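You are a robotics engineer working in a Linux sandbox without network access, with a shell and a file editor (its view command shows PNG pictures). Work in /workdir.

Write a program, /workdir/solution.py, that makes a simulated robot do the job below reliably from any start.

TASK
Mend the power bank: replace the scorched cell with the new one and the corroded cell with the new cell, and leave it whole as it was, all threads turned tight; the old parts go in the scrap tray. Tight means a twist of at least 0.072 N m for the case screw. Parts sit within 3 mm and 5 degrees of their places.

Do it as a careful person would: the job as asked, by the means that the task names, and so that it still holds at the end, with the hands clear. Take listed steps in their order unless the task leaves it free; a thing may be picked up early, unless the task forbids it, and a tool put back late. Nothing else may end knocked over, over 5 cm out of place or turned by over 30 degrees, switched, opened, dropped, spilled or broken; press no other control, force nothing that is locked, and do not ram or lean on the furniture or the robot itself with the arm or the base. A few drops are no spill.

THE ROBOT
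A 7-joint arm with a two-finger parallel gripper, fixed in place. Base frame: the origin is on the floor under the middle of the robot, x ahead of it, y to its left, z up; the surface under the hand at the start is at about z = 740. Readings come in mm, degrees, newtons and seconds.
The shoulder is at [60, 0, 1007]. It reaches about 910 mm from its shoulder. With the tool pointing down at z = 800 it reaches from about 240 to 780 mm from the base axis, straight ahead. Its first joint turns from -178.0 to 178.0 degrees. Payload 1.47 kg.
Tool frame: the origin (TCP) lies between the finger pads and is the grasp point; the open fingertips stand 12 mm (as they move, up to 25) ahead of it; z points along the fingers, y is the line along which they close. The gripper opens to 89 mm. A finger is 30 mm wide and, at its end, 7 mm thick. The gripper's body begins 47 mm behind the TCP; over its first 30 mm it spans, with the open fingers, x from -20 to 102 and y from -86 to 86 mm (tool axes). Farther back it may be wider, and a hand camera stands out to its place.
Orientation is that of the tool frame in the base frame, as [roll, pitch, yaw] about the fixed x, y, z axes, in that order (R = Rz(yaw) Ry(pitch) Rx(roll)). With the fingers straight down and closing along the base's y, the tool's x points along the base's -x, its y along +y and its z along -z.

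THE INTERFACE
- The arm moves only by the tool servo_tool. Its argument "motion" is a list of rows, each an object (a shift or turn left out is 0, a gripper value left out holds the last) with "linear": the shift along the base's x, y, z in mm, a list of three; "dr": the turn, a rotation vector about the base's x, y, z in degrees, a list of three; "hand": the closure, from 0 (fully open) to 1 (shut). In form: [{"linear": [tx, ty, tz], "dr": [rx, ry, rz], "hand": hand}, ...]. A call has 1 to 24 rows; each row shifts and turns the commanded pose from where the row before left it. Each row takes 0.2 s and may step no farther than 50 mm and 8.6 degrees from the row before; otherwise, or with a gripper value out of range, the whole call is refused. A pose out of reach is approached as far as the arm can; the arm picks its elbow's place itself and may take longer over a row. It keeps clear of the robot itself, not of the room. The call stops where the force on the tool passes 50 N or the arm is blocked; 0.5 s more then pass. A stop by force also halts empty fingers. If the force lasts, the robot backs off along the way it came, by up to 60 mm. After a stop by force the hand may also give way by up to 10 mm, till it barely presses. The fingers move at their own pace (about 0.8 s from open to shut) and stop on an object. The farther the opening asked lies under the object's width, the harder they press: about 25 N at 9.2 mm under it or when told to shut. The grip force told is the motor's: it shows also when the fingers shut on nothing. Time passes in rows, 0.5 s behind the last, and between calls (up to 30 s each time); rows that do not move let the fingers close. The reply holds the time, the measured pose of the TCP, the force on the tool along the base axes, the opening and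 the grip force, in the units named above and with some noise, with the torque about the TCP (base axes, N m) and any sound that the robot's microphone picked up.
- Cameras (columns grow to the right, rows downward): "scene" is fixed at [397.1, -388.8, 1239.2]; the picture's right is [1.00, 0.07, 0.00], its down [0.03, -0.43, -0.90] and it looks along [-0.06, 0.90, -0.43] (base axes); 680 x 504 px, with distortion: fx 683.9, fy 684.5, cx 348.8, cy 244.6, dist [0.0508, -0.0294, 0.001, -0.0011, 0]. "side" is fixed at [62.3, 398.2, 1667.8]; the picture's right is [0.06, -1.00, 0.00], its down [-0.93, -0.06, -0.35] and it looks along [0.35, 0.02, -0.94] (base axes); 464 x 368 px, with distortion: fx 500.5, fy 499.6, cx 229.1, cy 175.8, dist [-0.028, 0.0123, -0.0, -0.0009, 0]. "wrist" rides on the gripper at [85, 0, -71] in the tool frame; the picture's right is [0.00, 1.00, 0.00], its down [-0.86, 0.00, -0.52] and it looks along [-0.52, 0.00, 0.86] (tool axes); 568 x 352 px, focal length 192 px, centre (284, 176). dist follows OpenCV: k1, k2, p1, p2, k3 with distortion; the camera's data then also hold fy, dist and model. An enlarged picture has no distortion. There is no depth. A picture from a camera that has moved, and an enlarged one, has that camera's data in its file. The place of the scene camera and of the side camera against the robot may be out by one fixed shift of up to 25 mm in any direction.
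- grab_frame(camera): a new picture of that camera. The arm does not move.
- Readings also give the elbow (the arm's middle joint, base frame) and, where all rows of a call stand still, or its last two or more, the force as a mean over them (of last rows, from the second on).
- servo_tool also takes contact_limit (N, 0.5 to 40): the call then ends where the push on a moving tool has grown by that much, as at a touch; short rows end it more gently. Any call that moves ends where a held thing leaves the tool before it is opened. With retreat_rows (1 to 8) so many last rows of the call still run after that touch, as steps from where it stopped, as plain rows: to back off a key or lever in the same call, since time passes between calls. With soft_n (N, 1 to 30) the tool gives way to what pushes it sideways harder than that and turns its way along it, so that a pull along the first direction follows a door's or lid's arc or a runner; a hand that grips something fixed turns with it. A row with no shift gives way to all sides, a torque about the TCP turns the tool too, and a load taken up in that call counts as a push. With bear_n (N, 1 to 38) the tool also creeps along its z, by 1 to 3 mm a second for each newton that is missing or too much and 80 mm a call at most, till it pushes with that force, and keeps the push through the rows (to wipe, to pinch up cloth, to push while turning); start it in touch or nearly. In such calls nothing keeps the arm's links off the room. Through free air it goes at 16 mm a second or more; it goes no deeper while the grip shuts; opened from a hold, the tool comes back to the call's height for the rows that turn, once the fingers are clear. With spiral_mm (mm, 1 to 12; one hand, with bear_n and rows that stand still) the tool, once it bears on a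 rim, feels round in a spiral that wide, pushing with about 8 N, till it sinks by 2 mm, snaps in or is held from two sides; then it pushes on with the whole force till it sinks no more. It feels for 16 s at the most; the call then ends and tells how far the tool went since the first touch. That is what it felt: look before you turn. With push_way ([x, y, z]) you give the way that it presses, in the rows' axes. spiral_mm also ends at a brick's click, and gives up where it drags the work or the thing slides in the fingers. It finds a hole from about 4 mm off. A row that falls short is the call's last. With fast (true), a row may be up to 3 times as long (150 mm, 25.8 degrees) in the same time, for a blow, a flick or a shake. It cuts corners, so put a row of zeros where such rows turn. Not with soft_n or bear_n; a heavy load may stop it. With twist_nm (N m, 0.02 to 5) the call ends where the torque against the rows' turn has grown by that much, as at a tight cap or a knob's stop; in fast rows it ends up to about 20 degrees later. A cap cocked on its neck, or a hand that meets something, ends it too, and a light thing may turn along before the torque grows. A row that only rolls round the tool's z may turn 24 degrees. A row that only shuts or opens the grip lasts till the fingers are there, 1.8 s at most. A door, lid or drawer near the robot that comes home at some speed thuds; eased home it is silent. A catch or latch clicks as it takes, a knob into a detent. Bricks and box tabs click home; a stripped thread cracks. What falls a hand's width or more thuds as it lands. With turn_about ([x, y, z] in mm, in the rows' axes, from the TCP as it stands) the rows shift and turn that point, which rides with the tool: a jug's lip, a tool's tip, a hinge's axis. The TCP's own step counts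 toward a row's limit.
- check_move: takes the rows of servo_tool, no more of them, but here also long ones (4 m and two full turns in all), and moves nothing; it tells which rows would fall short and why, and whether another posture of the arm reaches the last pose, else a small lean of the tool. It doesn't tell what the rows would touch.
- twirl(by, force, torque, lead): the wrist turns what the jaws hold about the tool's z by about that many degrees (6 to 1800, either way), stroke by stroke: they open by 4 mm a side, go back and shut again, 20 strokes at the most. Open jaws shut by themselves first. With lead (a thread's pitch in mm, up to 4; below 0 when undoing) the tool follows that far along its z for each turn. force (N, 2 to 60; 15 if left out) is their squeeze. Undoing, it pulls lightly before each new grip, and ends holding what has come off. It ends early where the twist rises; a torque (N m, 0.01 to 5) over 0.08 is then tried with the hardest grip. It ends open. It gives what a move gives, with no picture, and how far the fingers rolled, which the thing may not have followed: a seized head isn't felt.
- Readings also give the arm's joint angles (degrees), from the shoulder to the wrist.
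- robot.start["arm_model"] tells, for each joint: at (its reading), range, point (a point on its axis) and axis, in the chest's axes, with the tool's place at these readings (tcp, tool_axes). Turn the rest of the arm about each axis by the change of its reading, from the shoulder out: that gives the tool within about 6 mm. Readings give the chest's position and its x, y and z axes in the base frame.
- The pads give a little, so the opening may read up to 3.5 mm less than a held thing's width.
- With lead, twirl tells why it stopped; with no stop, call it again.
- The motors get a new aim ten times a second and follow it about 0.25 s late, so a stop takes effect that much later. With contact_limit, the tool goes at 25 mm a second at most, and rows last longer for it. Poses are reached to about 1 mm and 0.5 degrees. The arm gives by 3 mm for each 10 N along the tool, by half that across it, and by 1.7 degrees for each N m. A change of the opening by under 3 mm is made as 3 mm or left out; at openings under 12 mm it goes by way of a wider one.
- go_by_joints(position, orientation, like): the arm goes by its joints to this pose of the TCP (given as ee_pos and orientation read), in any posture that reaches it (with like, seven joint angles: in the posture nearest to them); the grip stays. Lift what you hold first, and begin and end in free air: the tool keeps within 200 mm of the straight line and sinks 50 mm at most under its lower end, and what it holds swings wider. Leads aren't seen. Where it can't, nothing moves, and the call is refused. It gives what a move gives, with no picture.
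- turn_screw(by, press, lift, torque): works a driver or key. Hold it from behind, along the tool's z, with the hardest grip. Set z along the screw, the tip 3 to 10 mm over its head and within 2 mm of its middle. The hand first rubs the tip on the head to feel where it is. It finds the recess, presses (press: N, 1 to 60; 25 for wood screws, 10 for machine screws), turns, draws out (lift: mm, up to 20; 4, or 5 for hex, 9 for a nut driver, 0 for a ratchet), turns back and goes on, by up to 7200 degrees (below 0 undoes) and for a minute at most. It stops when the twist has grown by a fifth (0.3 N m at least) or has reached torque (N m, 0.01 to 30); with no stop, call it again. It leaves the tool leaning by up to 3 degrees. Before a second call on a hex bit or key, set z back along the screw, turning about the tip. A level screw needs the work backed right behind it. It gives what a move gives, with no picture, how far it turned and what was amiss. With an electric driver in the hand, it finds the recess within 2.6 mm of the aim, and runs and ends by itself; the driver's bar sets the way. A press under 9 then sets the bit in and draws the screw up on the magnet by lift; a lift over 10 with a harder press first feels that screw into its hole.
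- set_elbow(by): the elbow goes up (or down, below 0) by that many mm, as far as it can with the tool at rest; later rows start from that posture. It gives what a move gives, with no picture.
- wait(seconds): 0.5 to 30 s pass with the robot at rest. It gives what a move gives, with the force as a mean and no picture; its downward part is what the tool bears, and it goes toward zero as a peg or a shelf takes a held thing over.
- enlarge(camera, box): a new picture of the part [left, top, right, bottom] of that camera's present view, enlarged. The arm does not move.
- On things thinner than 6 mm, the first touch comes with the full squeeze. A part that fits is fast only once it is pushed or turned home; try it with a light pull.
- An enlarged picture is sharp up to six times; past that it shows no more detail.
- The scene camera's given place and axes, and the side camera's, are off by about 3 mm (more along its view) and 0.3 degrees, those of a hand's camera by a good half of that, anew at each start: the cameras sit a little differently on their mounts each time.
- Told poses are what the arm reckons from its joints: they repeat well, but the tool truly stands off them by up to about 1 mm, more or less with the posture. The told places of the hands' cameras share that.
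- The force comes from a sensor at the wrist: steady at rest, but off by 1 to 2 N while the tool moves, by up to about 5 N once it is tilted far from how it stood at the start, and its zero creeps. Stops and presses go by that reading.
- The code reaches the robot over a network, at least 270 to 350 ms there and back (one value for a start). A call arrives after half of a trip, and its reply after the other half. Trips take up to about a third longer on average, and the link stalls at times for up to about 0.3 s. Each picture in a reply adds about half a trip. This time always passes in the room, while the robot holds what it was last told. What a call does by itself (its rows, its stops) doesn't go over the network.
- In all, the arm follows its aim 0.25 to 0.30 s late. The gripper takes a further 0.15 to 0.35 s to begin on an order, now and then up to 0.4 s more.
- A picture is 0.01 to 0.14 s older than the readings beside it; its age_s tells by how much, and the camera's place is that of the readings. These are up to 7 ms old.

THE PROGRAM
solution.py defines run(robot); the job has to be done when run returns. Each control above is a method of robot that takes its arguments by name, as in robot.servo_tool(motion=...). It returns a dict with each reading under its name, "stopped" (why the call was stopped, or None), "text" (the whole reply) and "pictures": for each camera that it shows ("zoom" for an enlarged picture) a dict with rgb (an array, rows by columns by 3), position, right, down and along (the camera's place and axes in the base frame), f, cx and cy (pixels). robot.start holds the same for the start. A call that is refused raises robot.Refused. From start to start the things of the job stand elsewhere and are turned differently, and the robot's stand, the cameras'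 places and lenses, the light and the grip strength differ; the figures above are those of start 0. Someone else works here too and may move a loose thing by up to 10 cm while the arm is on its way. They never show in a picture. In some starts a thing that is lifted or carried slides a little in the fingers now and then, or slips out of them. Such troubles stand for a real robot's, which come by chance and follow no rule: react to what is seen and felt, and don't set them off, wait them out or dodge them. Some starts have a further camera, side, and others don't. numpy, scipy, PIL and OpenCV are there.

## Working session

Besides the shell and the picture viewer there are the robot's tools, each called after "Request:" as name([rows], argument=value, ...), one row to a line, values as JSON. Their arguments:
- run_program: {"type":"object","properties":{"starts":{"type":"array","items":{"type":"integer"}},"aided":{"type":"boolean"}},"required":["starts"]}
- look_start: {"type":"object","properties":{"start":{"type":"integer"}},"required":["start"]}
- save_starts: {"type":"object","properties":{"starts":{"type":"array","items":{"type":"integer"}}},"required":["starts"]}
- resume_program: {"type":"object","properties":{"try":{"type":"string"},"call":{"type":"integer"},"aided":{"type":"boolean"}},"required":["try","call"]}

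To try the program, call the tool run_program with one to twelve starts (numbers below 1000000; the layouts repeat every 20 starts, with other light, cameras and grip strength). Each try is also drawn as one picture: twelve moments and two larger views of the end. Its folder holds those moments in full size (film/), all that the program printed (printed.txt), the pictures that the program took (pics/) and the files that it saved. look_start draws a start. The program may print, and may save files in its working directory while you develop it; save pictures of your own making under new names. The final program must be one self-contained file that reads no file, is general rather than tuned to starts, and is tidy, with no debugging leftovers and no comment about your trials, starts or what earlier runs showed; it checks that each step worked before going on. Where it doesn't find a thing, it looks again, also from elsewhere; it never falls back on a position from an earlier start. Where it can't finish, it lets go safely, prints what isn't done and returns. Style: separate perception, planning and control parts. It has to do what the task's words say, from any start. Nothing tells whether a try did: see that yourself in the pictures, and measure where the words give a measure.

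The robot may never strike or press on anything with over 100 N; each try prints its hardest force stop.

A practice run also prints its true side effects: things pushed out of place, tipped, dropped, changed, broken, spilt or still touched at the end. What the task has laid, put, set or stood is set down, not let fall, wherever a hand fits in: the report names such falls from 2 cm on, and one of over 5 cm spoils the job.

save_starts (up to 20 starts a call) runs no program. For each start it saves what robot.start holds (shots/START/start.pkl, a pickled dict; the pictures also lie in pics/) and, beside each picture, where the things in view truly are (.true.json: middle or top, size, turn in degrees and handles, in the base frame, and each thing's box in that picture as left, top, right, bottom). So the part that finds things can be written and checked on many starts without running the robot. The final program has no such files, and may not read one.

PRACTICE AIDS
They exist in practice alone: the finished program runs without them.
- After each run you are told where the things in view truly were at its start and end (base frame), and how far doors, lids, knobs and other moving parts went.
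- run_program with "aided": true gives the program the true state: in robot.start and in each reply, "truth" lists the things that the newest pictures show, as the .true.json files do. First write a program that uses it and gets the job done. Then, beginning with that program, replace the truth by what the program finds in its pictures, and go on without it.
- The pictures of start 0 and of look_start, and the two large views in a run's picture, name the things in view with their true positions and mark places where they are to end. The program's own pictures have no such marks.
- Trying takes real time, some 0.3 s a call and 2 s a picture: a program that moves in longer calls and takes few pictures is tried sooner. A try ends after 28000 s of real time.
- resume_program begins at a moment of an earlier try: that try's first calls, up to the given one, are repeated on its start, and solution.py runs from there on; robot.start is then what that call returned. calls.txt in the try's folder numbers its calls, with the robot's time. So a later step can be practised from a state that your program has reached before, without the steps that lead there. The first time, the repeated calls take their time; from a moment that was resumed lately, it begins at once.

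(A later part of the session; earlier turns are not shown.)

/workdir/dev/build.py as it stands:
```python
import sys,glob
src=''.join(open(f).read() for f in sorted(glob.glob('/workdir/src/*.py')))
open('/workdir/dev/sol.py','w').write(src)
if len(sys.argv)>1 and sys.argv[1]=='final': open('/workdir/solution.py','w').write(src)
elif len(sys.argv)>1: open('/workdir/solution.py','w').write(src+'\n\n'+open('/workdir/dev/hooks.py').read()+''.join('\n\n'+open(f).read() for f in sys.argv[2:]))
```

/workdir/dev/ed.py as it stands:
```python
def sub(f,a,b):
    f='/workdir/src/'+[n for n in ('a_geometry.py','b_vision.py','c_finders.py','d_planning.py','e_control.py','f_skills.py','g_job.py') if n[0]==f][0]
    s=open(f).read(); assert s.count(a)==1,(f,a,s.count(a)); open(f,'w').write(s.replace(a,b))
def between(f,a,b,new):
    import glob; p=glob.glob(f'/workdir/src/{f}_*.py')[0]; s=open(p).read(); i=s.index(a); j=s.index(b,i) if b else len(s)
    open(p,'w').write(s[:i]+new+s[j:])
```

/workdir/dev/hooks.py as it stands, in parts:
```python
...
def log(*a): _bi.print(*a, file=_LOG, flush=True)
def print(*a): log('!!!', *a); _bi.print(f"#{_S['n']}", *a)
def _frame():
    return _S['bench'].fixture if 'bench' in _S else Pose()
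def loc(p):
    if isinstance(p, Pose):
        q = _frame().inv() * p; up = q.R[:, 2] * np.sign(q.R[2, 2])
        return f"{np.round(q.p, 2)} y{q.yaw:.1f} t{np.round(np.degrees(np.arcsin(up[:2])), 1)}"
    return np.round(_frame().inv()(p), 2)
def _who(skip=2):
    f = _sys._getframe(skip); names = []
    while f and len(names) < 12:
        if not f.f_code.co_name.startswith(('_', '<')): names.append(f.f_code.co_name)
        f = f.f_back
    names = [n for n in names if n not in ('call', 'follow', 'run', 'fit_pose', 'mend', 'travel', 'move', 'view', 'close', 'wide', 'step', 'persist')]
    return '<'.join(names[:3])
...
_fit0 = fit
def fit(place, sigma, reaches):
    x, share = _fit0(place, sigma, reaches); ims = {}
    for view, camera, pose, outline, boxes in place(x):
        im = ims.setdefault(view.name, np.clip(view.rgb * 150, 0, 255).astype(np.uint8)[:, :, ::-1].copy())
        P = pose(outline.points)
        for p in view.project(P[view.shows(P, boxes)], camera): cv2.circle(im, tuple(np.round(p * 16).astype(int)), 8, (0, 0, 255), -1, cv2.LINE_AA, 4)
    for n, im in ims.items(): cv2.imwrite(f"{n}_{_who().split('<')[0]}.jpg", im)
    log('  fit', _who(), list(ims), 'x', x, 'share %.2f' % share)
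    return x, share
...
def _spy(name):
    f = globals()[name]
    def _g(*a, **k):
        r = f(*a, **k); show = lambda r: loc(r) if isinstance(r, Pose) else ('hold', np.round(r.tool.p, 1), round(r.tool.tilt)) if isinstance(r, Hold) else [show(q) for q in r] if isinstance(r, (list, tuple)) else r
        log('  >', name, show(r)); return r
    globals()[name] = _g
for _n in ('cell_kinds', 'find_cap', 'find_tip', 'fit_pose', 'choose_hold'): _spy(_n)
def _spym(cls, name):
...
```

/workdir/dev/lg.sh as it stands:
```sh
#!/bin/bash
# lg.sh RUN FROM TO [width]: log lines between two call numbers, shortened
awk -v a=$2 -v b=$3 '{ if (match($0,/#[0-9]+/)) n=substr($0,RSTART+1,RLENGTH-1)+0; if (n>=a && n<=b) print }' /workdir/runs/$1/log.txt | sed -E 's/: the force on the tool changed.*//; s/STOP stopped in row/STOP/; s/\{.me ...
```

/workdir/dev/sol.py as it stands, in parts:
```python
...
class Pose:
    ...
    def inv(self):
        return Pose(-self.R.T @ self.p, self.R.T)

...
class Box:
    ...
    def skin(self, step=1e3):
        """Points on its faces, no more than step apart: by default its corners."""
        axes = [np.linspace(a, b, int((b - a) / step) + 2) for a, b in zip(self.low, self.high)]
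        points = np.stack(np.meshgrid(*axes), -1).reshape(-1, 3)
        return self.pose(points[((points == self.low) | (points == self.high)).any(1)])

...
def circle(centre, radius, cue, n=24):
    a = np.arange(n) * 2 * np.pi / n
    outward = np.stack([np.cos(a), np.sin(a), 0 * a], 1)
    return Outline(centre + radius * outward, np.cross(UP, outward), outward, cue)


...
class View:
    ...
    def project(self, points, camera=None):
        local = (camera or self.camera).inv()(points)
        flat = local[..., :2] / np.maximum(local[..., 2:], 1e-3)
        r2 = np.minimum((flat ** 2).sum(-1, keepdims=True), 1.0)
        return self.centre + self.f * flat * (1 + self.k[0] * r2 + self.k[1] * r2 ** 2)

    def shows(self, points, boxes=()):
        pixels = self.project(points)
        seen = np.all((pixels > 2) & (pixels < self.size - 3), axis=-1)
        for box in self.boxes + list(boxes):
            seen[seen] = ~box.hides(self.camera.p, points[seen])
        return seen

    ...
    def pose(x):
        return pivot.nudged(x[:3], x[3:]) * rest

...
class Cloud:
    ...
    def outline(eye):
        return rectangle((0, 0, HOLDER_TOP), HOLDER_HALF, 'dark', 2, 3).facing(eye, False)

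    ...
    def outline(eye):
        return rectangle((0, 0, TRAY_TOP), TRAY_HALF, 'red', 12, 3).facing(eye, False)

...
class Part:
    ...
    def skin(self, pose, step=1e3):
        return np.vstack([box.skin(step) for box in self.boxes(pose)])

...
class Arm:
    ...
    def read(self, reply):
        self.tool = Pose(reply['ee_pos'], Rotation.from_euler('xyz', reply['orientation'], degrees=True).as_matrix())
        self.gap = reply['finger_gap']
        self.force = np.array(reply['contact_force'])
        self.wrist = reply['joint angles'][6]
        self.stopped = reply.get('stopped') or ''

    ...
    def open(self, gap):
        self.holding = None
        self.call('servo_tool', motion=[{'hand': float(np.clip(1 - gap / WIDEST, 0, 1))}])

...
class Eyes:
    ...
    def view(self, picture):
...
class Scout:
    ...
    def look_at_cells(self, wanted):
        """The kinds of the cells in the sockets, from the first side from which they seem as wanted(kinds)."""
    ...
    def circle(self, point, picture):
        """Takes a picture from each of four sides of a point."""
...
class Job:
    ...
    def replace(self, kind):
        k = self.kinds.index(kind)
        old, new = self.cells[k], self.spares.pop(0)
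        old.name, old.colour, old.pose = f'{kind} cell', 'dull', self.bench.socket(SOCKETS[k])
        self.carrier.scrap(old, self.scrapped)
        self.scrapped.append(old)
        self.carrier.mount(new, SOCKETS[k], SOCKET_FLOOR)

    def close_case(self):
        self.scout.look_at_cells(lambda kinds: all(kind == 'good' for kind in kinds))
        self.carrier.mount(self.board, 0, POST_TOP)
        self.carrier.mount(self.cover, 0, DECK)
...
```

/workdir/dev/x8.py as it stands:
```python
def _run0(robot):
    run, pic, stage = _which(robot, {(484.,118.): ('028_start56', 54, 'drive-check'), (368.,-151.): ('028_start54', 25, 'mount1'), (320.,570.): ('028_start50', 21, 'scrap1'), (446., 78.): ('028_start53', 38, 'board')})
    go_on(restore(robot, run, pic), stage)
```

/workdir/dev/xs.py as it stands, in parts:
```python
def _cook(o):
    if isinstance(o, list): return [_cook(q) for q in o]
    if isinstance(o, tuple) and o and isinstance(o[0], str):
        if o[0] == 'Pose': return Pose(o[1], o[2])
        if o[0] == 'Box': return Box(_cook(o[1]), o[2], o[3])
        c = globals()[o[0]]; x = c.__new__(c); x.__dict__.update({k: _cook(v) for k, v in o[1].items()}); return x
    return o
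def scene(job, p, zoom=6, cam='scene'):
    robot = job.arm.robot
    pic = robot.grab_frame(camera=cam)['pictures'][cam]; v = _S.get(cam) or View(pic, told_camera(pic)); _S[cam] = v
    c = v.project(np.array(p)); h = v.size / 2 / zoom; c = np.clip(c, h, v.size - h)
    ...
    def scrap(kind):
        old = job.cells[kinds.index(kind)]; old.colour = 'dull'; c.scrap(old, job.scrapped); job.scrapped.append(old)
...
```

Request:
resume_program(try="028_start50", call=174)

```text
start 50: the program ran to its end; ended at 430 s after 21 calls; force stops 0; side effects: none; picture: runs/033_start50/film.png
truly, at the start (base frame, mm): lower case middle [414.0, 399.0, 789.0], turned -45.0 degrees; circuit board middle [414.0, 399.0, 824.0], turned -45.0 degrees; top cover middle [414.0, 399.0, 808.0], turned -45.0 degrees; cell middle [549.0, 224.0, 776.0], turned -45.0 degrees; cell middle [592.0, 182.0, 776.0], turned -45.0 degrees; case screw middle [372.0, 442.0, 833.0], turned -45.0 degrees; case screw middle [456.0, 357.0, 833.0], turned -45.0 degrees; scrap tray top [331.0, 709.0, 742.0], turned -76.0 degrees; stubby screwdriver middle [613.0, 249.0, 792.0], turned -3.0 degrees; leaflet middle [641.0, 562.0, 873.0], turned -48.0 degrees
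truly, at the end (base frame, mm): lower case middle [414.0, 399.0, 789.0], turned -45.0 degrees; circuit board middle [444.0, 218.0, 748.0], turned -45.0 degrees; top cover middle [244.0, 443.0, 768.0], turned -45.0 degrees; cell middle [384.0, 429.0, 782.0], turned -45.0 degrees; cell middle [549.0, 224.0, 776.0], turned -45.0 degrees; cell middle [414.0, 399.0, 782.0], turned -45.0 degrees; cell middle [592.0, 182.0, 776.0], turned -45.0 degrees; cell middle [443.0, 369.0, 782.0], turned -45.0 degrees; case screw middle [201.0, 486.0, 793.0], turned -165.0 degrees; case screw middle [285.0, 402.0, 793.0], turned -167.0 degrees; scorched cell middle [305.0, 589.0, 748.0], turned -161.0 degrees; corroded cell middle [429.0, 384.0, 782.0], turned -45.0 degrees; scrap tray top [331.0, 709.0, 742.0], turned -76.0 degrees; scrap tray middle [331.0, 709.0, 755.0], turned -76.0 degrees; leaflet middle [641.0, 562.0, 873.0], turned -48.0 degrees
dex(kind)]; old.colour = 'dull'; c.scrap(old, job.scrapped); job.scrapped.append(old)
                                                             ~~~~~~~^^^^^^^^^^^^^^^^^^^
  File "solution.py", line 1687, in scrap
    self.persist(cell, step)
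    ~~~~~~~~~~~~^^^^^^^^^^^^
  File "solution.py", line 1540, in persist
    self.scout.hunt(part)
    ~~~~~~~~~~~~~~~^^^^^^
  File "solution.py", line 1515, in hunt
    pose = (suspect is part.rested and find_resting(views, part, suspect, self.bench.boxes(part))
                       ^^^^^^^^^^^
AttributeError: 'Cell' object has no attribute 'rested'
```

```bash
cd /workdir && python3 - <<'E'
f='dev/xs.py'; s=open(f).read()
a="x.__dict__.update({k: _cook(v) for k, v in o[1].items()}); return x"
assert a in s
s=s.replace(a,"""x.__dict__.update({k: _cook(v) for k, v in o[1].items()})
        if o[0] != 'Bench':
            x.__dict__.setdefault('rested', x.pose)
            if x.__dict__.get('colour') in ('brown', 'teal'): x.colour = 'dull'
        return x""")
open(f,'w').write(s)
E
python3 dev/build.py dev dev/xs.py dev/x8.py && python3 -c "import solution"; dev/lg.sh 032_start54 0 30 | head -40
```

```text
#1 410s go<circle<suspects [-52.95 -57.61 159.9] y179.8 t[0. 0.2] F [0.3 -0. -0.2] Tz 0.0 g 88.4 0.0 
 #2 pic v001 circle<suspects<hunt f 192
#3 416s go<circle<suspects [-21.39 -89.75 159.4] y-10.7 t[0.1 0.2] F [0.4 0.2 0.] Tz 0.0 g 88.4 0.1 
#4 419s go<circle<suspects [-8.81 -102.47 159.9] y-90.1 t[0.1 -0.3] F [0.3 -0. -0.2] Tz 0.01 g 88.4 0.1 
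 #5 pic v002 circle<suspects<hunt f 192
#6 423s go<circle<suspects [36.65 -57.03 159.9] y0.0 t[0.1 0.] F [0.5 0.1 0.] Tz 0.0 g 88.4 0.1 
 #7 pic v003 circle<suspects<hunt f 192
#8 428s go<circle<suspects [-8.29 -12.57 159.5] y90.2 t[-0.1 -0.1] F [0.3 0.1 0.] Tz 0.01 g 88.4 0.1 
 #9 pic v004 circle<suspects<hunt f 192
#10 433s go<circle<hunt [-18.85 -60.15 160.] y179.9 t[-0. -0.3] F [0.3 0.1 -0.2] Tz 0.0 g 88.4 0.0 
 #11 pic v005 circle<hunt<mount f 972
#12 439s go<circle<hunt [12.9 -91.9 160.1] y-10.8 t[0. 0.] F [0.5 0.2 -0.1] Tz 0.0 g 88.4 0.1 
#13 442s go<circle<hunt [25.79 -104.51 159.8] y-90.0 t[-0.1 -0.1] F [0.4 0.1 -0.1] Tz 0.0 g 88.4 0.1 
 #14 pic v006 circle<hunt<mount f 715
#15 447s go<circle<hunt [71.15 -60.07 160.6] y0.0 t[-0. 0.2] F [0.3 -0.1 0.1] Tz 0.01 g 88.4 0.0 
 #16 pic v007 circle<hunt<mount f 981
#17 451s go<circle<hunt [25.61 -14.91 159.9] y90.2 t[0.2 -0.1] F [0.1 -0. 0.] Tz 0.0 g 88.4 0.0 
 #18 pic v008 circle<hunt<mount f 874
Traceback (most recent call last):
 File "solution.py", line 2011, in run
 try: _run0(_Robot(robot))
 ~~~~~^^^^^^^^^^^^^^^
 File "solution.py", line 2083, in _run0
 go_on(restore(robot, run, pic), stage)
 ~~~~~^^^^^^^^^^^^^^^^^^^^^^^^^^^^^^^^^
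 File "solution.py", line 2078, in go_on
 job.mend()
 ~~~~~~~~^^
 File "solution.py", line 1928, in mend
 self.steps[0][1]()
 ~~~~~~~~~~~~~~~~^^
 File "solution.py", line 2068, in <lambda>
 ('scrap1', lambda: scrap('scorched')), ('mount1', lambda: mount('scorched')),
 ~~~~~^^^^^^^^^^^^
 File "solution.py", line 2066, in mount
 def mount(kind): c.mount(job.spares.pop(0), SOCKETS[kinds.index(kind)], SOCKET_FLOOR)
 ~~~~~~~^^^^^^^^^^^^^^^^^^^^^^^^^^^^^^^^^^^^^^^^^^^^^^^^^^^^^^^^^^^^^
 File "solution.py", line 1698, in mount
 self.persist(part, step)
 ~~~~~~~~~~~~^^^^^^^^^^^^
```

Request:
resume_program(try="028_start54", call=192)

```text
start 54: the program ran to its end; ended at 581 s after 74 calls; force stops 0; side effects: none; picture: runs/034_start54/film.png
truly, at the start (base frame, mm): lower case middle [425.0, -160.0, 789.0], turned -90.0 degrees; circuit board middle [425.0, -160.0, 824.0], turned -90.0 degrees; top cover middle [425.0, -160.0, 808.0], turned -90.0 degrees; cell middle [397.0, -380.0, 776.0], turned -90.0 degrees; cell middle [397.0, -440.0, 776.0], turned -90.0 degrees; case screw middle [425.0, -101.0, 833.0], turned -90.0 degrees; case screw middle [425.0, -220.0, 833.0], turned -90.0 degrees; scrap tray top [352.0, 66.0, 742.0], turned -107.0 degrees; stubby screwdriver middle [460.0, -407.0, 792.0], turned -48.0 degrees; leaflet middle [637.0, -282.0, 873.0], turned -86.0 degrees
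truly, at the end (base frame, mm): lower case middle [425.0, -160.0, 789.0], turned -90.0 degrees; circuit board middle [339.0, -102.0, 748.0], turned -90.0 degrees; top cover middle [323.0, -313.0, 768.0], turned -90.0 degrees; cell middle [425.0, -117.0, 782.0], turned -90.0 degrees; cell middle [425.0, -138.0, 782.0], turned -80.0 degrees; cell middle [425.0, -160.0, 782.0], turned -90.0 degrees; cell middle [397.0, -440.0, 776.0], turned -90.0 degrees; cell middle [425.0, -202.0, 782.0], turned -90.0 degrees; case screw middle [323.0, -253.0, 793.0], turned 151.0 degrees; case screw middle [323.0, -373.0, 793.0], turned 157.0 degrees; scorched cell middle [361.0, 88.0, 774.0], turned -90.0 degrees; corroded cell middle [425.0, -181.0, 782.0], turned -90.0 degrees; scrap tray top [352.0, 66.0, 742.0], turned -107.0 degrees; leaflet middle [637.0, -282.0, 873.0], turned -86.0 degrees; scrap tray middle [352.0, 66.0, 755.0], turned -107.0 degrees; stubby screwdriver middle [460.0, -407.0, 792.0], turned -48.0 degrees
```

Request:
resume_program(try="028_start50", call=174)

```text
start 50: the program ran to its end; ended at 523 s after 60 calls; force stops 0; side effects: none; picture: runs/035_start50/film.png
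truly, at the start (base frame, mm): lower case middle [414.0, 399.0, 789.0], turned -45.0 degrees; circuit board middle [414.0, 399.0, 824.0], turned -45.0 degrees; top cover middle [414.0, 399.0, 808.0], turned -45.0 degrees; cell middle [549.0, 224.0, 776.0], turned -45.0 degrees; cell middle [592.0, 182.0, 776.0], turned -45.0 degrees; case screw middle [372.0, 442.0, 833.0], turned -45.0 degrees; case screw middle [456.0, 357.0, 833.0], turned -45.0 degrees; scrap tray top [331.0, 709.0, 742.0], turned -76.0 degrees; stubby screwdriver middle [613.0, 249.0, 792.0], turned -3.0 degrees; leaflet middle [641.0, 562.0, 873.0], turned -48.0 degrees
truly, at the end (base frame, mm): lower case middle [414.0, 399.0, 789.0], turned -45.0 degrees; circuit board middle [444.0, 218.0, 748.0], turned -45.0 degrees; top cover middle [244.0, 443.0, 768.0], turned -45.0 degrees; cell middle [384.0, 429.0, 782.0], turned -45.0 degrees; cell middle [549.0, 224.0, 776.0], turned -45.0 degrees; cell middle [414.0, 399.0, 782.0], turned -45.0 degrees; cell middle [592.0, 182.0, 776.0], turned -45.0 degrees; cell middle [443.0, 369.0, 782.0], turned -45.0 degrees; case screw middle [201.0, 486.0, 793.0], turned -165.0 degrees; case screw middle [285.0, 402.0, 793.0], turned -167.0 degrees; scorched cell middle [336.0, 683.0, 750.0], turned -75.0 degrees; corroded cell middle [429.0, 384.0, 782.0], turned -45.0 degrees; scrap tray top [331.0, 709.0, 742.0], turned -76.0 degrees; scrap tray middle [331.0, 709.0, 755.0], turned -76.0 degrees; leaflet middle [641.0, 562.0, 873.0], turned -48.0 degrees
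#35 The scorched cell: it did not stay where it was put.
```

```bash
cd /workdir && dev/lg.sh 034_start54 18 80 190; echo; dev/lg.sh 035_start50 18 62 190
```

```text
 #18 pic v008 circle<hunt<mount f 914
 fit find_fallen<hunt<mount ['v005', 'v006', 'v007', 'v008'] x [2.79 0.6 -2.53 -0.37 -4.88 -0.] share 1.00
 > fit_pose ['[25.74 -29. 38.73] y91.8 t[-1.9 61.3]', 0.9961389961389961]
 fit find_fallen<hunt<mount ['v005', 'v006', 'v007', 'v008'] x [2.78 -0.62 2.63 -0.31 4.82 0.] share 0.99
 > fit_pose ['[27.93 -85.91 7.6] y91.8 t[-1.9 61.2]', 0.9922779922779923]
#19 455s go<look_at_case<mount [-0.65 -60.38 149.6] y90.3 t[-0. -0.] F [0.2 0.2 0.1] Tz 0.0 g 88.4 0.0 
 #20 pic v009 look_at_case<mount<mount f 420
 fit find_case<look_at_case<mount ['v009'] x [-0.05 -0.08 0. 0. 0. -0.07] share 0.74
 > fit_pose ['[-0.49 -0.51 0.01] y0.0 t[0. -0.]', 0.7386363636363636]
 > choose_hold None
 > choose_hold [('hold', array([-23.5, -0. , 47.6]), 60), '[27.95 -85.91 7.61] y91.8 t[-1.9 61.3]', '[272.22 -101.91 -0.08] y90.0 t[0. 0.]']
#21 457s go<take<pick [26.15 -54.41 86.] y92.2 t[-0.1 1.4] F [0.2 0.1 0.] Tz 0.0 g 28.1 0.1 
#22 458s take<pick<mount [26.15 -54.51 86.2] y92.2 t[-0.1 1.4] F [0.2 -0.1 0.1] Tz 0.01 g 28.1 0.1 
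#23 461s take<pick<mount [26.65 -55.41 54.] y92.1 t[-0.3 1.1] F [0.2 -0.2 0.2] Tz 0.0 g 28.1 0.0 
#24 462s take<pick<mount [26.65 -55.91 50.8] y92.1 t[-0.3 1.1] F [0.2 0.1 0.2] Tz 0.01 g 28.1 0.0 
#25 464s open<shut<grasp [26.65 -55.91 50.9] y92.1 t[-0.3 1.1] F [0.2 -0. 0.] Tz 0.01 g 16.1 28.0 
#26 466s rise<take<pick [26.45 -56.01 57.9] y92.1 t[-0.3 1.1] F [0.1 -0.2 -0.1] Tz 0.0 g 16.1 28.0 
#27 472s carry<set_down<pick [237.98 -185.5 64.] y89.7 t[0.2 -51.4] F [-0.4 -0.1 0.1] Tz -0.04 g 16.1 27.7 
#28 474s carry<set_down<pick [272.26 -125.44 62.] y90.3 t[-0. -60.] F [-0.3 -0.2 0.4] Tz -0.04 g 16.1 28.4 
 #29 pic v010 in_hand<check_grip<set_down f 795
 fit find_held<in_hand<check_grip ['v010'] x [0.51 0.09 -0.83 -0.03 -2.33 -0.01] share 0.92
 > fit_pose ['[272.69 -103.76 15.7] y90.0 t[-0.2 2.3]', 0.9185185185185185]
 fit find_held<in_hand<check_grip ['v010'] x [0.27 -0.01 0.35 0.12 -7.22 0.18] share 0.99
 > fit_pose ['[272.41 -101.33 15.36] y90.1 t[0.1 0.2]', 0.9851851851851852]
 fit find_held<in_hand<check_grip ['v010'] x [0.67 0.06 -2.62 0. 0.35 0.03] share 0.88
 > fit_pose ['[272.62 -108.4 15.99] y90.0 t[-0.1 6.6]', 0.8759124087591241]
 fit find_held<in_hand<check_grip ['v010'] x [0.85 0.03 -1.7 0.03 0.12 0.04] share 0.87
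 > fit_pose ['[272.54 -92.4 21.81] y90.1 t[-0.1 -15.2]', 0.8682170542635659]
 fit find_held<in_hand<check_grip ['v010'] x [-0.36 0.04 -1.24 -0.01 0.25 0.01] share 0.73
 > fit_pose ['[272.63 -113.77 13.65] y90.0 t[-0.2 14.7]', 0.7265625]
 fit find_held<in_hand<check_grip ['v010'] x [4.51 0.09 -2.79 -0.02 -2.98 0.01] share 0.88
 > fit_pose ['[272.65 -104.2 15.03] y90.0 t[-0.2 3.]', 0.8814814814814815]
 fit find_held<in_hand<check_grip ['v010'] x [0.28 -0.13 -3.63 0.06 -1.31 0.03] share 0.86
 > fit_pose ['[272.37 -100.71 13.93] y90.1 t[-0.1 -5.7]', 0.8592592592592593]
 fit find_held<in_hand<check_grip ['v010'] x [3.76 0.08 -3.97 -0.01 0.08 0.03] share 0.82
 > fit_pose ['[272.63 -108.22 14.29] y90.0 t[-0.1 6.9]', 0.8175182481751825]
 fit find_held<in_hand<check_grip ['v010'] x [-0.3 0.07 1.38 -0.07 0.84 -0.04] share 0.83
 > fit_pose ['[272.69 -89.78 14.57] y90.1 t[-0.2 -15.9]', 0.828125]
 fit find_held<in_hand<check_grip ['v010'] x [2.92 0.07 -3.96 -0.01 2.91 0.03] share 0.71
 > fit_pose ['[272.64 -112.24 13.01] y90.0 t[-0.1 12.1]', 0.708029197080292]
 fit find_held<in_hand<check_grip ['v010'] x [2.15 0.06 -1.91 -0.03 -2.35 -0.03] share 0.66
 > fit_pose ['[272.68 -104.3 7.67] y90.0 t[-0.2 2.3]', 0.6592592592592592]
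 fit find_held<in_hand<check_grip ['v010'] x [-1.2 -0.03 -1.11 0.09 -1.97 0.12] share 0.84
 > fit_pose ['[272.41 -99.97 6.19] y90.1 t[0. -5.1]', 0.837037037037037]
 fit find_held<in_hand<check_grip ['v010'] x [2.17 0.05 -0.87 -0.01 -5.81 0.02] share 0.62
 > fit_pose ['[272.62 -111.73 5.81] y90.0 t[-0.1 12.8]', 0.6230769230769231]
 fit find_held<in_hand<check_grip ['v010'] x [-0.95 0.06 -0.68 -0. 0.97 0.01] share 0.34
 > fit_pose ['[272.6 -91.72 10.09] y90.1 t[-0.1 -16.]', 0.336]
 fit find_held<in_hand<check_grip ['v010'] x [1.36 0.05 -2.19 -0.01 -1.04 0.02] share 0.70
 > fit_pose ['[272.63 -114.89 5.57] y90.0 t[-0.1 16.]', 0.7016129032258065]
 fit find_held<in_hand<check_grip ['v010'] x [-0.68 0.03 -2.74 -0.02 -3.84 -0.02] share 0.68
 > fit_pose ['[272.64 -108.11 0.38] y90.0 t[-0.2 3.8]', 0.6814814814814815]
 fit find_held<in_hand<check_grip ['v010'] x [-0.23 -0.01 -1.12 0.02 -2.46 0.02] share 0.78
 > fit_pose ['[272.53 -100.13 1.9] y90.1 t[-0.1 -4.6]', 0.7761194029850746]
 fit find_held<in_hand<check_grip ['v010'] x [4.91 0.06 -0.76 -0.01 -5.8 0.02] share 0.58
 > fit_pose ['[272.62 -110.77 3.16] y90.0 t[-0.1 12.8]', 0.5846153846153846]
 fit find_held<in_hand<check_grip ['v010'] x [-0.14 0.06 1.13 -0.01 0.02 0.] share 0.57
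 > fit_pose ['[272.62 -90.49 4.5] y90.1 t[-0.1 -15.1]', 0.5737704918032787]
 fit find_held<in_hand<check_grip ['v010'] x [3.89 0.06 -2.36 -0.01 -1.59 0.02] share 0.67
 > fit_pose ['[272.63 -114.42 2.84] y90.0 t[-0.1 16.6]', 0.6693548387096774]
 fit find_held<in_hand<check_grip ['v010'] x [2.18 0.03 -3.18 -0.01 -3.51 0.01] share 0.60
 > fit_pose ['[272.6 -107.05 -1.87] y90.0 t[-0.2 3.5]', 0.6]
 fit find_held<in_hand<check_grip ['v010'] x [1.38 0.03 -1.44 0. -2.41 0.01] share 0.72
 > fit_pose ['[272.58 -99.77 -1.53] y90.1 t[-0.1 -4.6]', 0.7238805970149254]
 fit find_held<in_hand<check_grip ['v010'] x [0.35 0.02 -4.41 -0.02 -1.58 -0.03] share 0.60
 > fit_pose ['[272.64 -112.08 -3.65] y90.0 t[-0.2 8.5]', 0.6031746031746031]
 fit find_held<in_hand<check_grip ['v010'] x [-0.56 -0.5 -1.63 0.15 1.06 0.12] share 0.49
 > fit_pose ['[271.85 -92.09 0.95] y90.1 t[0.1 -16.1]', 0.48672566371681414]
 fit find_held<in_hand<check_grip ['v010'] x [5.42 0.05 -1.16 -0.01 -3.08 0.02] share 0.55
 > fit_pose ['[272.62 -114.38 -1.41] y90.0 t[-0.1 18.]', 0.55]
#30 477s carry<lower<set_down [272.56 -125.94 59.5] y90.3 t[-0. -60.] F [-0.4 -0.1 0.4] Tz -0.03 g 16.1 28.0 
#31 478s lower<set_down<pick [272.56 -125.94 59.6] y90.3 t[-0. -60.] F [-0.4 -0.2 0.2] Tz -0.03 g 16.1 28.4 
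#32 482s feel<lower<set_down [272.76 -125.64 47.4] y90.3 t[-0.1 -60.] F [-0.2 0. 0.8] Tz -0.05 g 16.1 28.2 STOP 12
#33 483s open<release<set_down [272.66 -125.74 47.4] y90.3 t[-0.1 -60.] F [-0.5 -0.1 0.4] Tz -0.05 g 28.1 0.0 
#34 486s release<set_down<pick [272.26 -125.34 106.2] y90.3 t[-0.1 -60.] F [-0.3 -0.4 0.5] Tz -0.03 g 28.1 0.1 
#35 487s go<circle<suspects [272.66 -125.34 146.7] y90.3 t[-0.1 -60.] F [-0.4 -0.1 0.5] Tz -0.05 g 28.1 0.0 
#36 494s go<circle<suspects [246.58 -112.31 154.3] y-64.3 t[-10.9 22.9] F [0.5 0.1 -0.3] Tz -0.02 g 88.9 0.0 
#37 499s go<circle<suspects [227.09 -102.28 160.3] y179.8 t[-0.1 0.] F [0.3 0.3 -0.2] Tz 0.0 g 88.9 0.1 
 #38 pic v011 circle<suspects<hunt f 192
#39 503s go<circle<suspects [272.13 -146.64 160.] y-90.3 t[0. 0.1] F [0.2 -0. 0.2] Tz 0.0 g 88.9 0.0 
 #40 pic v012 circle<suspects<hunt f 192
#41 508s go<circle<suspects [316.79 -101.9 160.] y0.0 t[0.2 -0.1] F [0.1 -0.2 -0.1] Tz 0.02 g 88.9 0.0 
 #42 pic v013 circle<suspects<hunt f 192
#43 512s go<circle<suspects [272.15 -56.64 159.5] y89.8 t[0.1 0.2] F [0.2 -0.2 -0.1] Tz 0.0 g 88.9 0.0 
 #44 pic v014 circle<suspects<hunt f 192
#45 517s go<circle<hunt [227.69 -101.48 160.] y179.9 t[0. 0.1] F [0. 0.1 0.1] Tz 0.0 g 88.9 0.1 
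 #46 pic v015 circle<hunt<pick f 808
#47 523s go<circle<hunt [259.35 -133.73 159.9] y-10.7 t[-0. -0.] F [0.4 -0.1 -0.1] Tz 0.0 g 88.9 0.1 
#48 526s go<circle<hunt [272.13 -146.24 159.9] y-90.0 t[-0.1 0.2] F [0.2 -0.1 0.1] Tz 0.01 g 88.9 0.2 
 #49 pic v016 circle<hunt<pick f 810
#50 531s go<circle<hunt [317.79 -101.41 159.9] y0.1 t[0. -0.1] F [0.2 0.1 0.3] Tz 0.01 g 88.9 0.1 
 #51 pic v017 circle<hunt<pick f 811
#52 535s go<circle<hunt [272.95 -57.05 159.8] y89.9 t[0.1 -0.1] F [0.2 0.1 -0.1] Tz 0.01 g 88.9 0.1 
 #53 pic v018 circle<hunt<pick f 810
 fit find_fallen<hunt<pick ['v015', 'v016', 'v017', 'v018'] x [0.06 -0.05 7.69 -0.03 -0.12 0.] share 0.99
 > fit_pose ['[272.88 -101. 0.62] y-157.5 t[-0. -0.1]', 0.9909420289855072]
 fit find_fallen<hunt<pick ['v015', 'v016', 'v017', 'v018'] x [0.07 0.05 -7.59 -0.03 0.11 0.] share 0.99
 > fit_pose ['[272.82 -101.06 65.53] y-157.5 t[-0. -0.1]', 0.9909420289855072]
 fit find_resting<find_fallen<hunt ['v015', 'v016', 'v017', 'v018'] x [-0.05 -0.05 0.02 -0. -0. 0.] share 0.99
 > fit_pose ['[272.93 -101.04 0.02] y0.0 t[-0. -0.]', 0.9872262773722628]
 > choose_hold [('hold', array([-0., -0., 70.]), 0), '[272.93 -101.04 0.02] y0.0 t[-0. -0.]', '[-21.69 -0.52 10.01] y0.0 t[0. 0.]']
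#54 541s go<take<pick [272.89 -101.55 105.3] y179.9 t[0. 0.1] F [0. 0. 0.1] Tz 0.01 g 27.6 0.1 
 #55 pic v019 sight<take<pick f 859
 fit find_resting<sight<take ['v019'] x [0.1 0.18 0. -0. 0. -0.] share 1.00
 > fit_pose ['[272.75 -100.95 0.02] y0.0 t[-0. -0.]', 1.0]
#56 543s take<pick<mount [272.89 -101.55 105.2] y179.9 t[0. 0.1] F [0.1 -0.1 0.2] Tz 0.01 g 27.6 0.0 
#57 545s take<pick<mount [272.79 -100.64 72.9] y179.8 t[0. 0.1] F [0.1 0.1 0.4] Tz 0.02 g 27.6 0.1 
#58 547s take<pick<mount [272.99 -100.65 70.] y179.9 t[0. 0.1] F [0.1 0.1 0.1] Tz 0.01 g 27.6 0.1 
#59 548s open<shut<grasp [273.09 -100.65 70.1] y179.9 t[0. 0.1] F [0.1 0.1 0.2] Tz 0.01 g 16.1 28.1 
#60 550s rise<take<pick [272.99 -100.55 76.7] y179.9 t[0. 0.1] F [0.2 0.1 -0.1] Tz 0.0 g 16.1 28.4 
#61 556s carry<mount<mount [-2.55 -131.78 81.6] y179.9 t[0. 0.1] F [0.2 -0.1 -0.4] Tz 0.0 g 16.1 27.6 
#62 558s carry<mount<mount [-21.75 -58.55 120.3] y179.9 t[0. 0.1] F [0. 0. -0.4] Tz 0.02 g 16.1 27.5 
 #63 pic v020 in_hand<check_grip<mount f 630
 fit find_held<in_hand<check_grip ['v020'] x [-0.25 0.01 0.08 0.15 0.16 -0.] share 0.98
 > fit_pose ['[-22.06 -58.75 50.28] y-0.1 t[0.2 0.2]', 0.9781021897810219]
 fit find_held<in_hand<check_grip ['v020'] x [-0.61 0.01 0.38 0.14 -6.57 -0.01] share 0.99
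 > fit_pose ['[-21.97 -58.75 49.98] y-0.1 t[0.5 0.2]', 0.9854014598540146]
 fit find_held<in_hand<check_grip ['v020'] x [-0.02 0.01 -0.16 0.12 6.19 0.01] share 0.91
 > fit_pose ['[-21.31 -58.72 50.51] y-0.1 t[-0.8 0.2]', 0.9051094890510949]
 fit find_held<in_hand<check_grip ['v020'] x [-1.17 0. 0.83 0.13 -14.15 -0.02] share 0.99
 > fit_pose ['[-21.83 -58.75 49.54] y-0.1 t[0.9 0.2]', 0.9854014598540146]
 fit find_held<in_hand<check_grip ['v020'] x [0.1 0.16 -0.02 -0.23 2.74 -0.05] share 0.71
 > fit_pose ['[-9.9 -58.23 51.62] y-0.1 t[-12.2 -0.1]', 0.7089552238805971]
 fit find_held<in_hand<check_grip ['v020'] x [0.01 -0.02 -1.96 0.09 -1.56 0.] share 0.90
 > fit_pose ['[-20.43 -58.74 47.32] y-0.1 t[-1.5 0.2]', 0.8978102189781022]
 fit find_held<in_hand<check_grip ['v020'] x [-3. 0.03 -0.46 0.13 -1.28 -0.01] share 0.82
 > fit_pose ['[-24.82 -58.72 46.14] y-0.1 t[5.8 0.2]', 0.8175182481751825]
 fit find_held<in_hand<check_grip ['v020'] x [0.76 -0.03 -0.92 0.07 3.56 0.01] share 0.85
 > fit_pose ['[-19.73 -58.73 46.37] y-0.1 t[-3.4 0.2]', 0.8540145985401459]
 fit find_held<in_hand<check_grip ['v020'] x [-3.83 0.02 2.1 0. -2.05 -0.] share 0.69
 > fit_pose ['[-31.14 -58.59 44.82] y-0.1 t[13. 0.1]', 0.6861313868613139]
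 fit find_held<in_hand<check_grip ['v020'] x [0.52 0.25 -2.57 -0.33 2.48 -0.07] share 0.67
 > fit_pose ['[-10.28 -58.01 49.23] y-0.1 t[-12.5 -0.2]', 0.6692913385826772]
 fit find_held<in_hand<check_grip ['v020'] x [0.92 -0.02 -3.06 0.04 -4.02 0.] share 0.85
 > fit_pose ['[-18.29 -58.69 43.55] y-0.1 t[-4. 0.1]', 0.8467153284671532]
 fit find_held<in_hand<check_grip ['v020'] x [-2. -0.01 -0.02 0.08 -1.7 -0.01] share 0.65
 > fit_pose ['[-25.22 -58.72 40.66] y-0.1 t[5.3 0.2]', 0.6496350364963503]
 fit find_held<in_hand<check_grip ['v020'] x [1.55 -0.04 -3.15 0.04 1.34 0.] share 0.86
 > fit_pose ['[-18.19 -58.71 43.75] y-0.1 t[-5.6 0.1]', 0.8613138686131386]
 fit find_held<in_hand<check_grip ['v020'] x [-2.21 -0.01 1.96 0. -4.03 -0.] share 0.56
 > fit_pose ['[-30.28 -58.61 39.55] y-0.1 t[11. 0.1]', 0.5620437956204379]
 fit find_held<in_hand<check_grip ['v020'] x [3.76 -0.11 -4.86 -0.11 3.14 -0.03] share 0.79
 > fit_pose ['[-14.5 -58.59 46.4] y-0.1 t[-11.8 -0.]', 0.7883211678832117]
 fit find_held<in_hand<check_grip ['v020'] x [-0.15 -0.03 1.19 0.12 0.07 -0.] share 0.68
 > fit_pose ['[-22.09 -58.79 34.17] y-0.1 t[0.1 0.2]', 0.6788321167883211]
 fit find_held<in_hand<check_grip ['v020'] x [-0.73 -0.04 2.23 0.09 -2.46 -0.01] share 0.62
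 > fit_pose ['[-25.36 -58.76 33.35] y-0.1 t[4.6 0.2]', 0.6204379562043796]
 fit find_held<in_hand<check_grip ['v020'] x [2.69 -0.04 -3.98 0.01 -1.38 0.] share 0.85
 > fit_pose ['[-16. -58.68 39.9] y-0.1 t[-8.3 0.1]', 0.8467153284671532]
 fit find_held<in_hand<check_grip ['v020'] x [-0.38 -0.04 3.42 0.02 -5.7 -0.] share 0.60
 > fit_pose ['[-29.65 -58.67 32.83] y-0.1 t[9.3 0.1]', 0.6]
 fit find_held<in_hand<check_grip ['v020'] x [2.77 -0.07 -2.21 -0.01 4.11 -0.01] share 0.88
 > fit_pose ['[-15.01 -58.68 38.58] y-0.1 t[-10.8 0.1]', 0.8759124087591241]
 fit find_held<in_hand<check_grip ['v020'] x [0.12 -0.05 1.66 0.11 -0. 0.] share 0.58
 > fit_pose ['[-22.26 -58.81 28.7] y-0.1 t[0. 0.2]', 0.5766423357664233]
 fit find_held<in_hand<check_grip ['v020'] x [0.02 -0.05 2.78 0.07 -2.37 -0.01] share 0.59
 > fit_pose ['[-26.02 -58.76 27.81] y-0.1 t[4.7 0.2]', 0.5909090909090909]
 fit find_held<in_hand<check_grip ['v020'] x [3.22 -0.05 -1.32 -0.13 -4.42 -0.02] share 0.77
 > fit_pose ['[-12.31 -58.49 32.81] y-0.1 t[-11.4 -0.]', 0.7664233576642335]
 fit find_held<in_hand<check_grip ['v020'] x [-1.16 -0.04 2.45 0.01 -1.51 0.] share 0.62
 > fit_pose ['[-34.01 -58.65 29.6] y-0.1 t[13.5 0.1]', 0.6186440677966102]
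 fit find_held<in_hand<check_grip ['v020'] x [2.57 -0.07 -2.47 -0.1 2.17 -0.03] share 0.80
 > fit_pose ['[-12.55 -58.55 34.2] y-0.1 t[-12.8 0.]', 0.7956204379562044]
#64 562s carry<lower<put [-21.47 -0.45 122.3] y179.9 t[0. 0.1] F [0.1 -0. -0.4] Tz 0.01 g 16.1 27.8 
#65 564s lower<put<mount [-21.37 -0.55 122.3] y179.9 t[0.1 0.1] F [0.1 -0. -0.4] Tz 0.01 g 16.1 28.0 
#66 569s feel<lower<put [-21.47 -0.35 93.] y179.8 t[0.1 0.1] F [0.2 -0.1 -0.2] Tz 0.01 g 16.1 27.7 
#67 573s feel<lower<put [-21.47 0.05 80.1] y179.9 t[0. 0.1] F [0.2 -0.1 0.2] Tz 0.01 g 16.1 27.9 STOP 13
#68 574s open<release<put [-21.47 0.05 80.1] y179.9 t[0. 0.1] F [0.2 -0.1 0.1] Tz 0.0 g 28.1 0.1 
#69 576s release<put<mount [-21.57 -0.85 114.] y179.9 t[-0. -0.1] F [0. 0. 0.1] Tz 0.0 g 28.1 0.1 
 #70 pic v021 sight<put<mount f 851
 fit find_resting<sight<put ['v021'] x [0.25 0.2 0. -0. -0. 0.] share 1.00
 > fit_pose ['[-21.9 -0.27 10.01] y0.0 t[-0. -0.]', 1.0]
#71 578s open<withdraw<go_on [-21.47 -0.95 114.9] y179.9 t[-0. -0.1] F [0.2 -0.2 0.2] Tz 0.01 g 40.0 0.0 
#72 581s rise<withdraw<go_on [-21.27 -0.75 229.5] y179.9 t[-0. -0.1] F [-0.1 0. 0.1] Tz 0.0 g 40.0 0.1 
END 581.2
 part cover [323.1 -313. 768.] [152.7 -102.29 -0.08] y0.2 t[-0. -0.]
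 part board [338.8 -102.6 747.5] [-57.68 -86.27 -0.08] y0.2 t[0. -0.]
 part cell [425.1 -117.5 782.6] [-42.65 0.01 10.] y-0.0 t[0. 0.]
 part scorched cell [361.3 87.8 774.6] [-248.01 -63.59 2.] y0.0 t[0. -0.]
 part cell [425.2 -159.9 782.6] [-0.25 -0. 10.] y-0.0 t[0. 0.]
 part cell [425.2 -181.1 782.6] [20.95 -0.01 10.] y-0.0 t[0. 0.]
 part cell [425.2 -202.3 782.6] [42.15 -0.01 10.] y-0.0 t[0. 0.]
 part new cell [424.9 -138.3 782.6] [-21.9 -0.27 10.01] y0.0 t[-0. -0.]
 part new cell [396.3 -440.4 776.6] [280.15 -29.29 3.99] y-0.1 t[0. 0.]
 part screwdriver [452.3 -410.4 792.1] [250.22 26.75 3.99] y89.9 t[0. 0.]

#18 430s go<circle<hunt [-207.57 101.22 170.1] y89.9 t[-0. 0.] F [-0.1 -0.3 0.2] Tz 0.0 g 88.7 0.0 
 #19 pic v008 circle<hunt<scrap f 967
 fit find_fallen<hunt<scrap ['v005', 'v006', 'v007', 'v008'] x [-0.47 0.49 -1.63 1.45 -0.19 -0.] share 0.90
 > fit_pose ['[-181.41 43. 8.72] y150.5 t[-64.2 25.8]', 0.9]
 fit find_fallen<hunt<scrap ['v005', 'v006', 'v007', 'v008'] x [-0.47 -0.49 1.71 1.47 0.24 0.] share 0.90
 > fit_pose ['[-239.83 71.31 8.78] y153.4 t[-64.1 25.9]', 0.8981818181818182]
#20 434s go<look_at_tray<scrap [-265.18 64.68 239.5] y89.9 t[-0. 0.] F [-0. -0.1 0.1] Tz 0.01 g 88.7 0.0 
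 #21 pic v009 glance_at_tray<look_at_tray<scrap f 192
 search find_tray<glance_at_tray<look_at_tray v009 [(0.79, '[-279.46 158.51 24.01] y149.9 t[0. 0.]')]
 fit find_tray<glance_at_tray<look_at_tray ['v009'] x [-1.74 -1.79 0.01 0. 0. -0.71] share 1.00
 > fit_pose ['[-277.06 159.18 0.02] y149.2 t[-0. 0.]', 1.0]
 > choose_hold [('hold', array([22.4, -0. , 40.]), 75), '[-181.41 43. 8.72] y-29.5 t[-64.2 25.8]', '[-241.81 175.99 10.01] y88.1 t[-30.8 -59.2]']
#22 440s go<take<pick [-225.65 64.55 64.9] y-25.8 t[-13.6 6.7] F [-0. -0.3 0.1] Tz 0.01 g 27.5 0.0 
#23 442s take<pick<scrap [-225.65 64.55 64.9] y-25.8 t[-13.6 6.7] F [-0.1 -0.5 0.1] Tz 0.02 g 27.5 0.1 
#24 444s take<pick<scrap [-217.81 60.36 34.2] y-25.9 t[-13.6 6.1] F [0.1 -0.4 0.] Tz 0.02 g 27.5 0.0 
#25 446s take<pick<scrap [-217.81 60.22 30.7] y-25.8 t[-13.2 6.6] F [0.1 -0.4 0.] Tz 0.01 g 27.5 0.0 
#26 447s open<shut<grasp [-217.31 61.14 30.9] y-25.8 t[-13.2 6.6] F [0.1 -0.4 0.1] Tz 0.02 g 15.9 28.3 
#27 449s rise<take<pick [-217.24 60.79 38.2] y-25.8 t[-13.2 6.6] F [0.2 -0.4 -0.5] Tz 0.01 g 15.9 28.0 
#28 455s carry<scrap<scrap [-262.59 141.25 68.2] y59.1 t[-7.6 -12.8] F [-0.1 -0.1 -0.1] Tz 0.0 g 15.9 27.9 
 #29 pic v010 glance_at_tray<scrap<scrap f 192
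 search find_tray<glance_at_tray<scrap v010 [(0.63, '[-277.34 160.62 24.01] y149.9 t[0. 0.]')]
 fit find_tray<glance_at_tray<scrap ['v010'] x [-0.48 0.44 -0. 0. 0. -1.04] share 0.95
 > fit_pose ['[-277.15 160. 0.01] y148.9 t[0. 0.]', 0.9523809523809523]
#30 458s carry<lower<put [-262.24 141.32 43.9] y59.0 t[-7.7 -12.8] F [-0.1 0.1 0.1] Tz 0.0 g 15.9 28.2 
#31 459s lower<put<scrap [-262.24 141.32 44.1] y59.5 t[-7.5 -12.9] F [-0.1 0.1 0.] Tz 0.0 g 15.9 28.1 
#32 462s feel<lower<put [-262.52 141.75 32.6] y59.5 t[-7.5 -12.9] F [-0.2 0.2 1.1] Tz 0.0 g 15.9 28.0 STOP 13
#33 464s open<release<put [-262.52 141.75 32.5] y59.5 t[-7.5 -12.9] F [-0.1 0. 0.5] Tz -0.01 g 28.1 0.1 
#34 466s release<put<scrap [-262.8 141.46 60.7] y59.5 t[-7.5 -12.9] F [-0.1 0.1 0.2] Tz -0.01 g 28.1 0.1 
 #35 pic v011 sight<put<scrap f 612
 fit find_resting<sight<put ['v011'] x [0.33 -2.1 -0. 0. -0. 4.44] share 0.54
 > fit_pose ['[-242.3 175.94 10.01] y-118.5 t[26.3 63.7]', 0.5401459854014599]
!!! The scorched cell: it did not stay where it was put.
#36 467s open<let_go<scrap [-262.59 141.53 60.5] y59.5 t[-7.5 -12.9] F [-0.2 0.1 0.3] Tz -0.01 g 28.1 0.0 
#37 471s rise<let_go<scrap [-261.32 138.56 145.7] y59.5 t[-7.5 -12.9] F [-0.2 0.1 0.] Tz -0.02 g 28.1 0.1 
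#38 472s go<circle<suspects [-261.32 138.85 148.] y59.5 t[-7.5 -12.9] F [-0.1 0.1 0.] Tz -0.01 g 28.1 0.0 
#39 477s go<circle<suspects [-264.96 69.84 223.1] y179.9 t[-0.1 0.2] F [0. 0. 0.1] Tz 0.0 g 88.7 0.0 
 #40 pic v012 circle<suspects<hunt f 192
#41 481s go<circle<suspects [-247.34 78.93 222.7] y-90.0 t[0.2 0.] F [0.1 -0. 0.2] Tz 0.0 g 88.7 0.0 
 #42 pic v013 circle<suspects<hunt f 192
#43 487s go<circle<suspects [-211.47 93.66 222.9] y79.1 t[0.1 -0.] F [-0. -0.1 0.2] Tz 0.0 g 88.7 0.1 
#44 491s go<circle<suspects [-195.97 100.07 222.8] y0.0 t[-0. 0.] F [0.1 -0.1 0.2] Tz 0.0 g 88.7 0.1 
 #45 pic v014 circle<suspects<hunt f 192
#46 495s go<circle<suspects [-218.26 92.54 222.6] y89.8 t[-0. -0.1] F [0.1 -0.2 0.] Tz 0.0 g 88.7 0.1 
 #47 pic v015 circle<suspects<hunt f 192
#48 500s go<circle<hunt [-261.77 73.44 223.2] y179.8 t[0.2 -0.1] F [0.3 -0.1 0.1] Tz 0.0 g 88.7 0.1 
 #49 pic v016 circle<hunt<scrap f 1039
#50 505s go<circle<hunt [-243.23 82.32 223.3] y-90.2 t[0.2 0.1] F [0.1 -0. 0.2] Tz 0.0 g 88.7 0.1 
 #51 pic v017 circle<hunt<scrap f 1032
#52 511s go<circle<hunt [-207.15 97.83 223.6] y79.4 t[0.1 -0.] F [-0.1 -0.2 0.1] Tz 0.0 g 88.7 0.1 
#53 515s go<circle<hunt [-192.29 103.46 222.6] y0.0 t[0.1 -0.1] F [-0. -0.3 0.3] Tz 0.0 g 88.7 0.0 
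 #54 pic v018 circle<hunt<scrap f 1105
#55 519s go<circle<hunt [-213.66 93.31 223.2] y90.2 t[0.2 -0.1] F [0.1 -0.2 0.2] Tz 0.0 g 88.7 0.1 
 #56 pic v019 circle<hunt<scrap f 719
 fit find_fallen<hunt<scrap ['v016', 'v017', 'v018', 'v019'] x [1.75 0.37 -0.44 0.22 1.62 -0.] share 0.87
 > fit_pose ['[-238.29 174.17 11.86] y59.4 t[30.4 59.6]', 0.8688524590163934]
 fit find_fallen<hunt<scrap ['v016', 'v017', 'v018', 'v019'] x [1.72 -0.35 0.54 0.21 -1.69 0.] share 0.87
 > fit_pose ['[-271.17 118.21 11.27] y59.5 t[30.4 59.6]', 0.8688524590163934]
#57 522s open<withdraw<go_on [-213.66 93.31 223.2] y90.2 t[0.2 -0.1] F [0.1 -0.1 0.2] Tz -0.01 g 88.7 0.0 
#58 523s rise<withdraw<go_on [-212.32 90.83 233.] y90.2 t[0.2 -0.1] F [0.1 0.1 0.1] Tz -0.01 g 88.7 0.0 
END 523.2
 part cover [243.9 443.6 768.] [-151.68 -88.8 0.29] y-0.1 t[-0. -0.]
 part board [444.2 218. 747.5] [149.45 -107.12 0.29] y0.1 t[0. 0.]
 part cell [383.9 429.4 782.2] [-42.47 -0. 10.] y-0.0 t[0. 0.]
 part scorched cell [336.8 682.7 751.3] [-238.29 174.17 11.86] y59.4 t[30.4 59.6]
 part cell [414. 399.4 782.2] [-0.07 -0.01 10.] y-0.0 t[0. 0.]
 part cell [429. 384.4 782.2] [21.13 -0.01 10.] y-0.0 t[0. 0.]
 part cell [444. 369.5 782.2] [42.33 -0.01 10.] y-0.0 t[0. 0.]
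 part new cell [549.2 223.4 776.2] [220.03 -29.17 3.99] y-0.1 t[0. 0.]
 part new cell [591.7 180.9 776.2] [280.03 -29.26 3.99] y-0.1 t[0. 0.]
 part screwdriver [610. 241.7 791.7] [250.12 26.79 3.99] y89.9 t[0. 0.]
```

```bash
cd /workdir && python3 - <<'E'
f='dev/hooks.py'; s=open(f).read()
s=s.replace("""    x, share = _fit0(place, sigma, reaches); ims = {}
""","""    x, share = _fit0(place, sigma, reaches); ims = {}
    if _who().startswith(('find_held', 'find_fallen')): _S.setdefault('shares', []).append(round(share, 2)); return x, share
""")
s=s.replace("for _n in ('cell_kinds', 'find_cap', 'find_tip', 'fit_pose', 'choose_hold'): _spy(_n)",
"""for _n in ('cell_kinds', 'find_cap', 'find_tip', 'choose_hold', 'find_resting', 'find_tray', 'find_case'): _spy(_n)
def _draw(view, part, pose, tag):
    im = np.clip(view.rgb * 150, 0, 255).astype(np.uint8)[:, :, ::-1].copy()
    if pose:
        P = pose(part.outline(pose.inv()(view.camera.p)).points)
        for p in view.project(P[view.shows(P)]): cv2.circle(im, tuple(np.round(p * 16).astype(int)), 8, (0, 0, 255), -1, cv2.LINE_AA, 4)
    cv2.imwrite(f"{view.name}_{tag}.jpg", im)
_held0, _fallen0, _spot0 = find_held, find_fallen, spot_part
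def find_held(view, part, held, boxes):
    _S['shares'] = []; r = _held0(view, part, held, boxes); _draw(view, part, r and view.tool * r, 'held')
    log('  > held', r and (loc(view.tool * r), 'moved %.1f' % np.abs(part.skin(r) - part.skin(held)).max()), sorted(_S['shares'])[-3:]); return r
def find_fallen(views, part, near, bench):
    _S['shares'] = []; r = _fallen0(views, part, near, bench)
    for v in views: _draw(v, part, r, 'fallen')
    log('  > fallen', r and (loc(r), np.round(r((0, 0, part.height / 2))).tolist(), np.round(_frame().R.T @ r.R[:, 2], 2).tolist()), _S['shares']); return r
def spot_part(views, part, *a):
    r = _spot0(views, part, *a); log('  > spots', [(round(s, 2), np.round(loc(p((0, 0, part.height / 2)))).tolist()) for s, p in r[:3]]); return r""")
open(f,'w').write(s)
E
python3 - <<'E'
import sys; sys.path.insert(0,'/workdir/dev')
from ed import *
sub('g','''        self.carrier.scrap(old, self.scrapped)
        self.scrapped.append(old)
''','''        try:
            self.carrier.scrap(old, self.scrapped)
        except Trouble as trouble:
            print(f'Not done: putting the {old.name} in the tray, as {trouble}.')
            self.scout.look_at_cells(lambda kinds: kinds[k] is None)
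        self.scrapped.append(old)
''')
E
cd /workdir; python3 dev/build.py dev dev/xs.py dev/x8.py && python3 -c "import solution"
```

```text
(no output)
```

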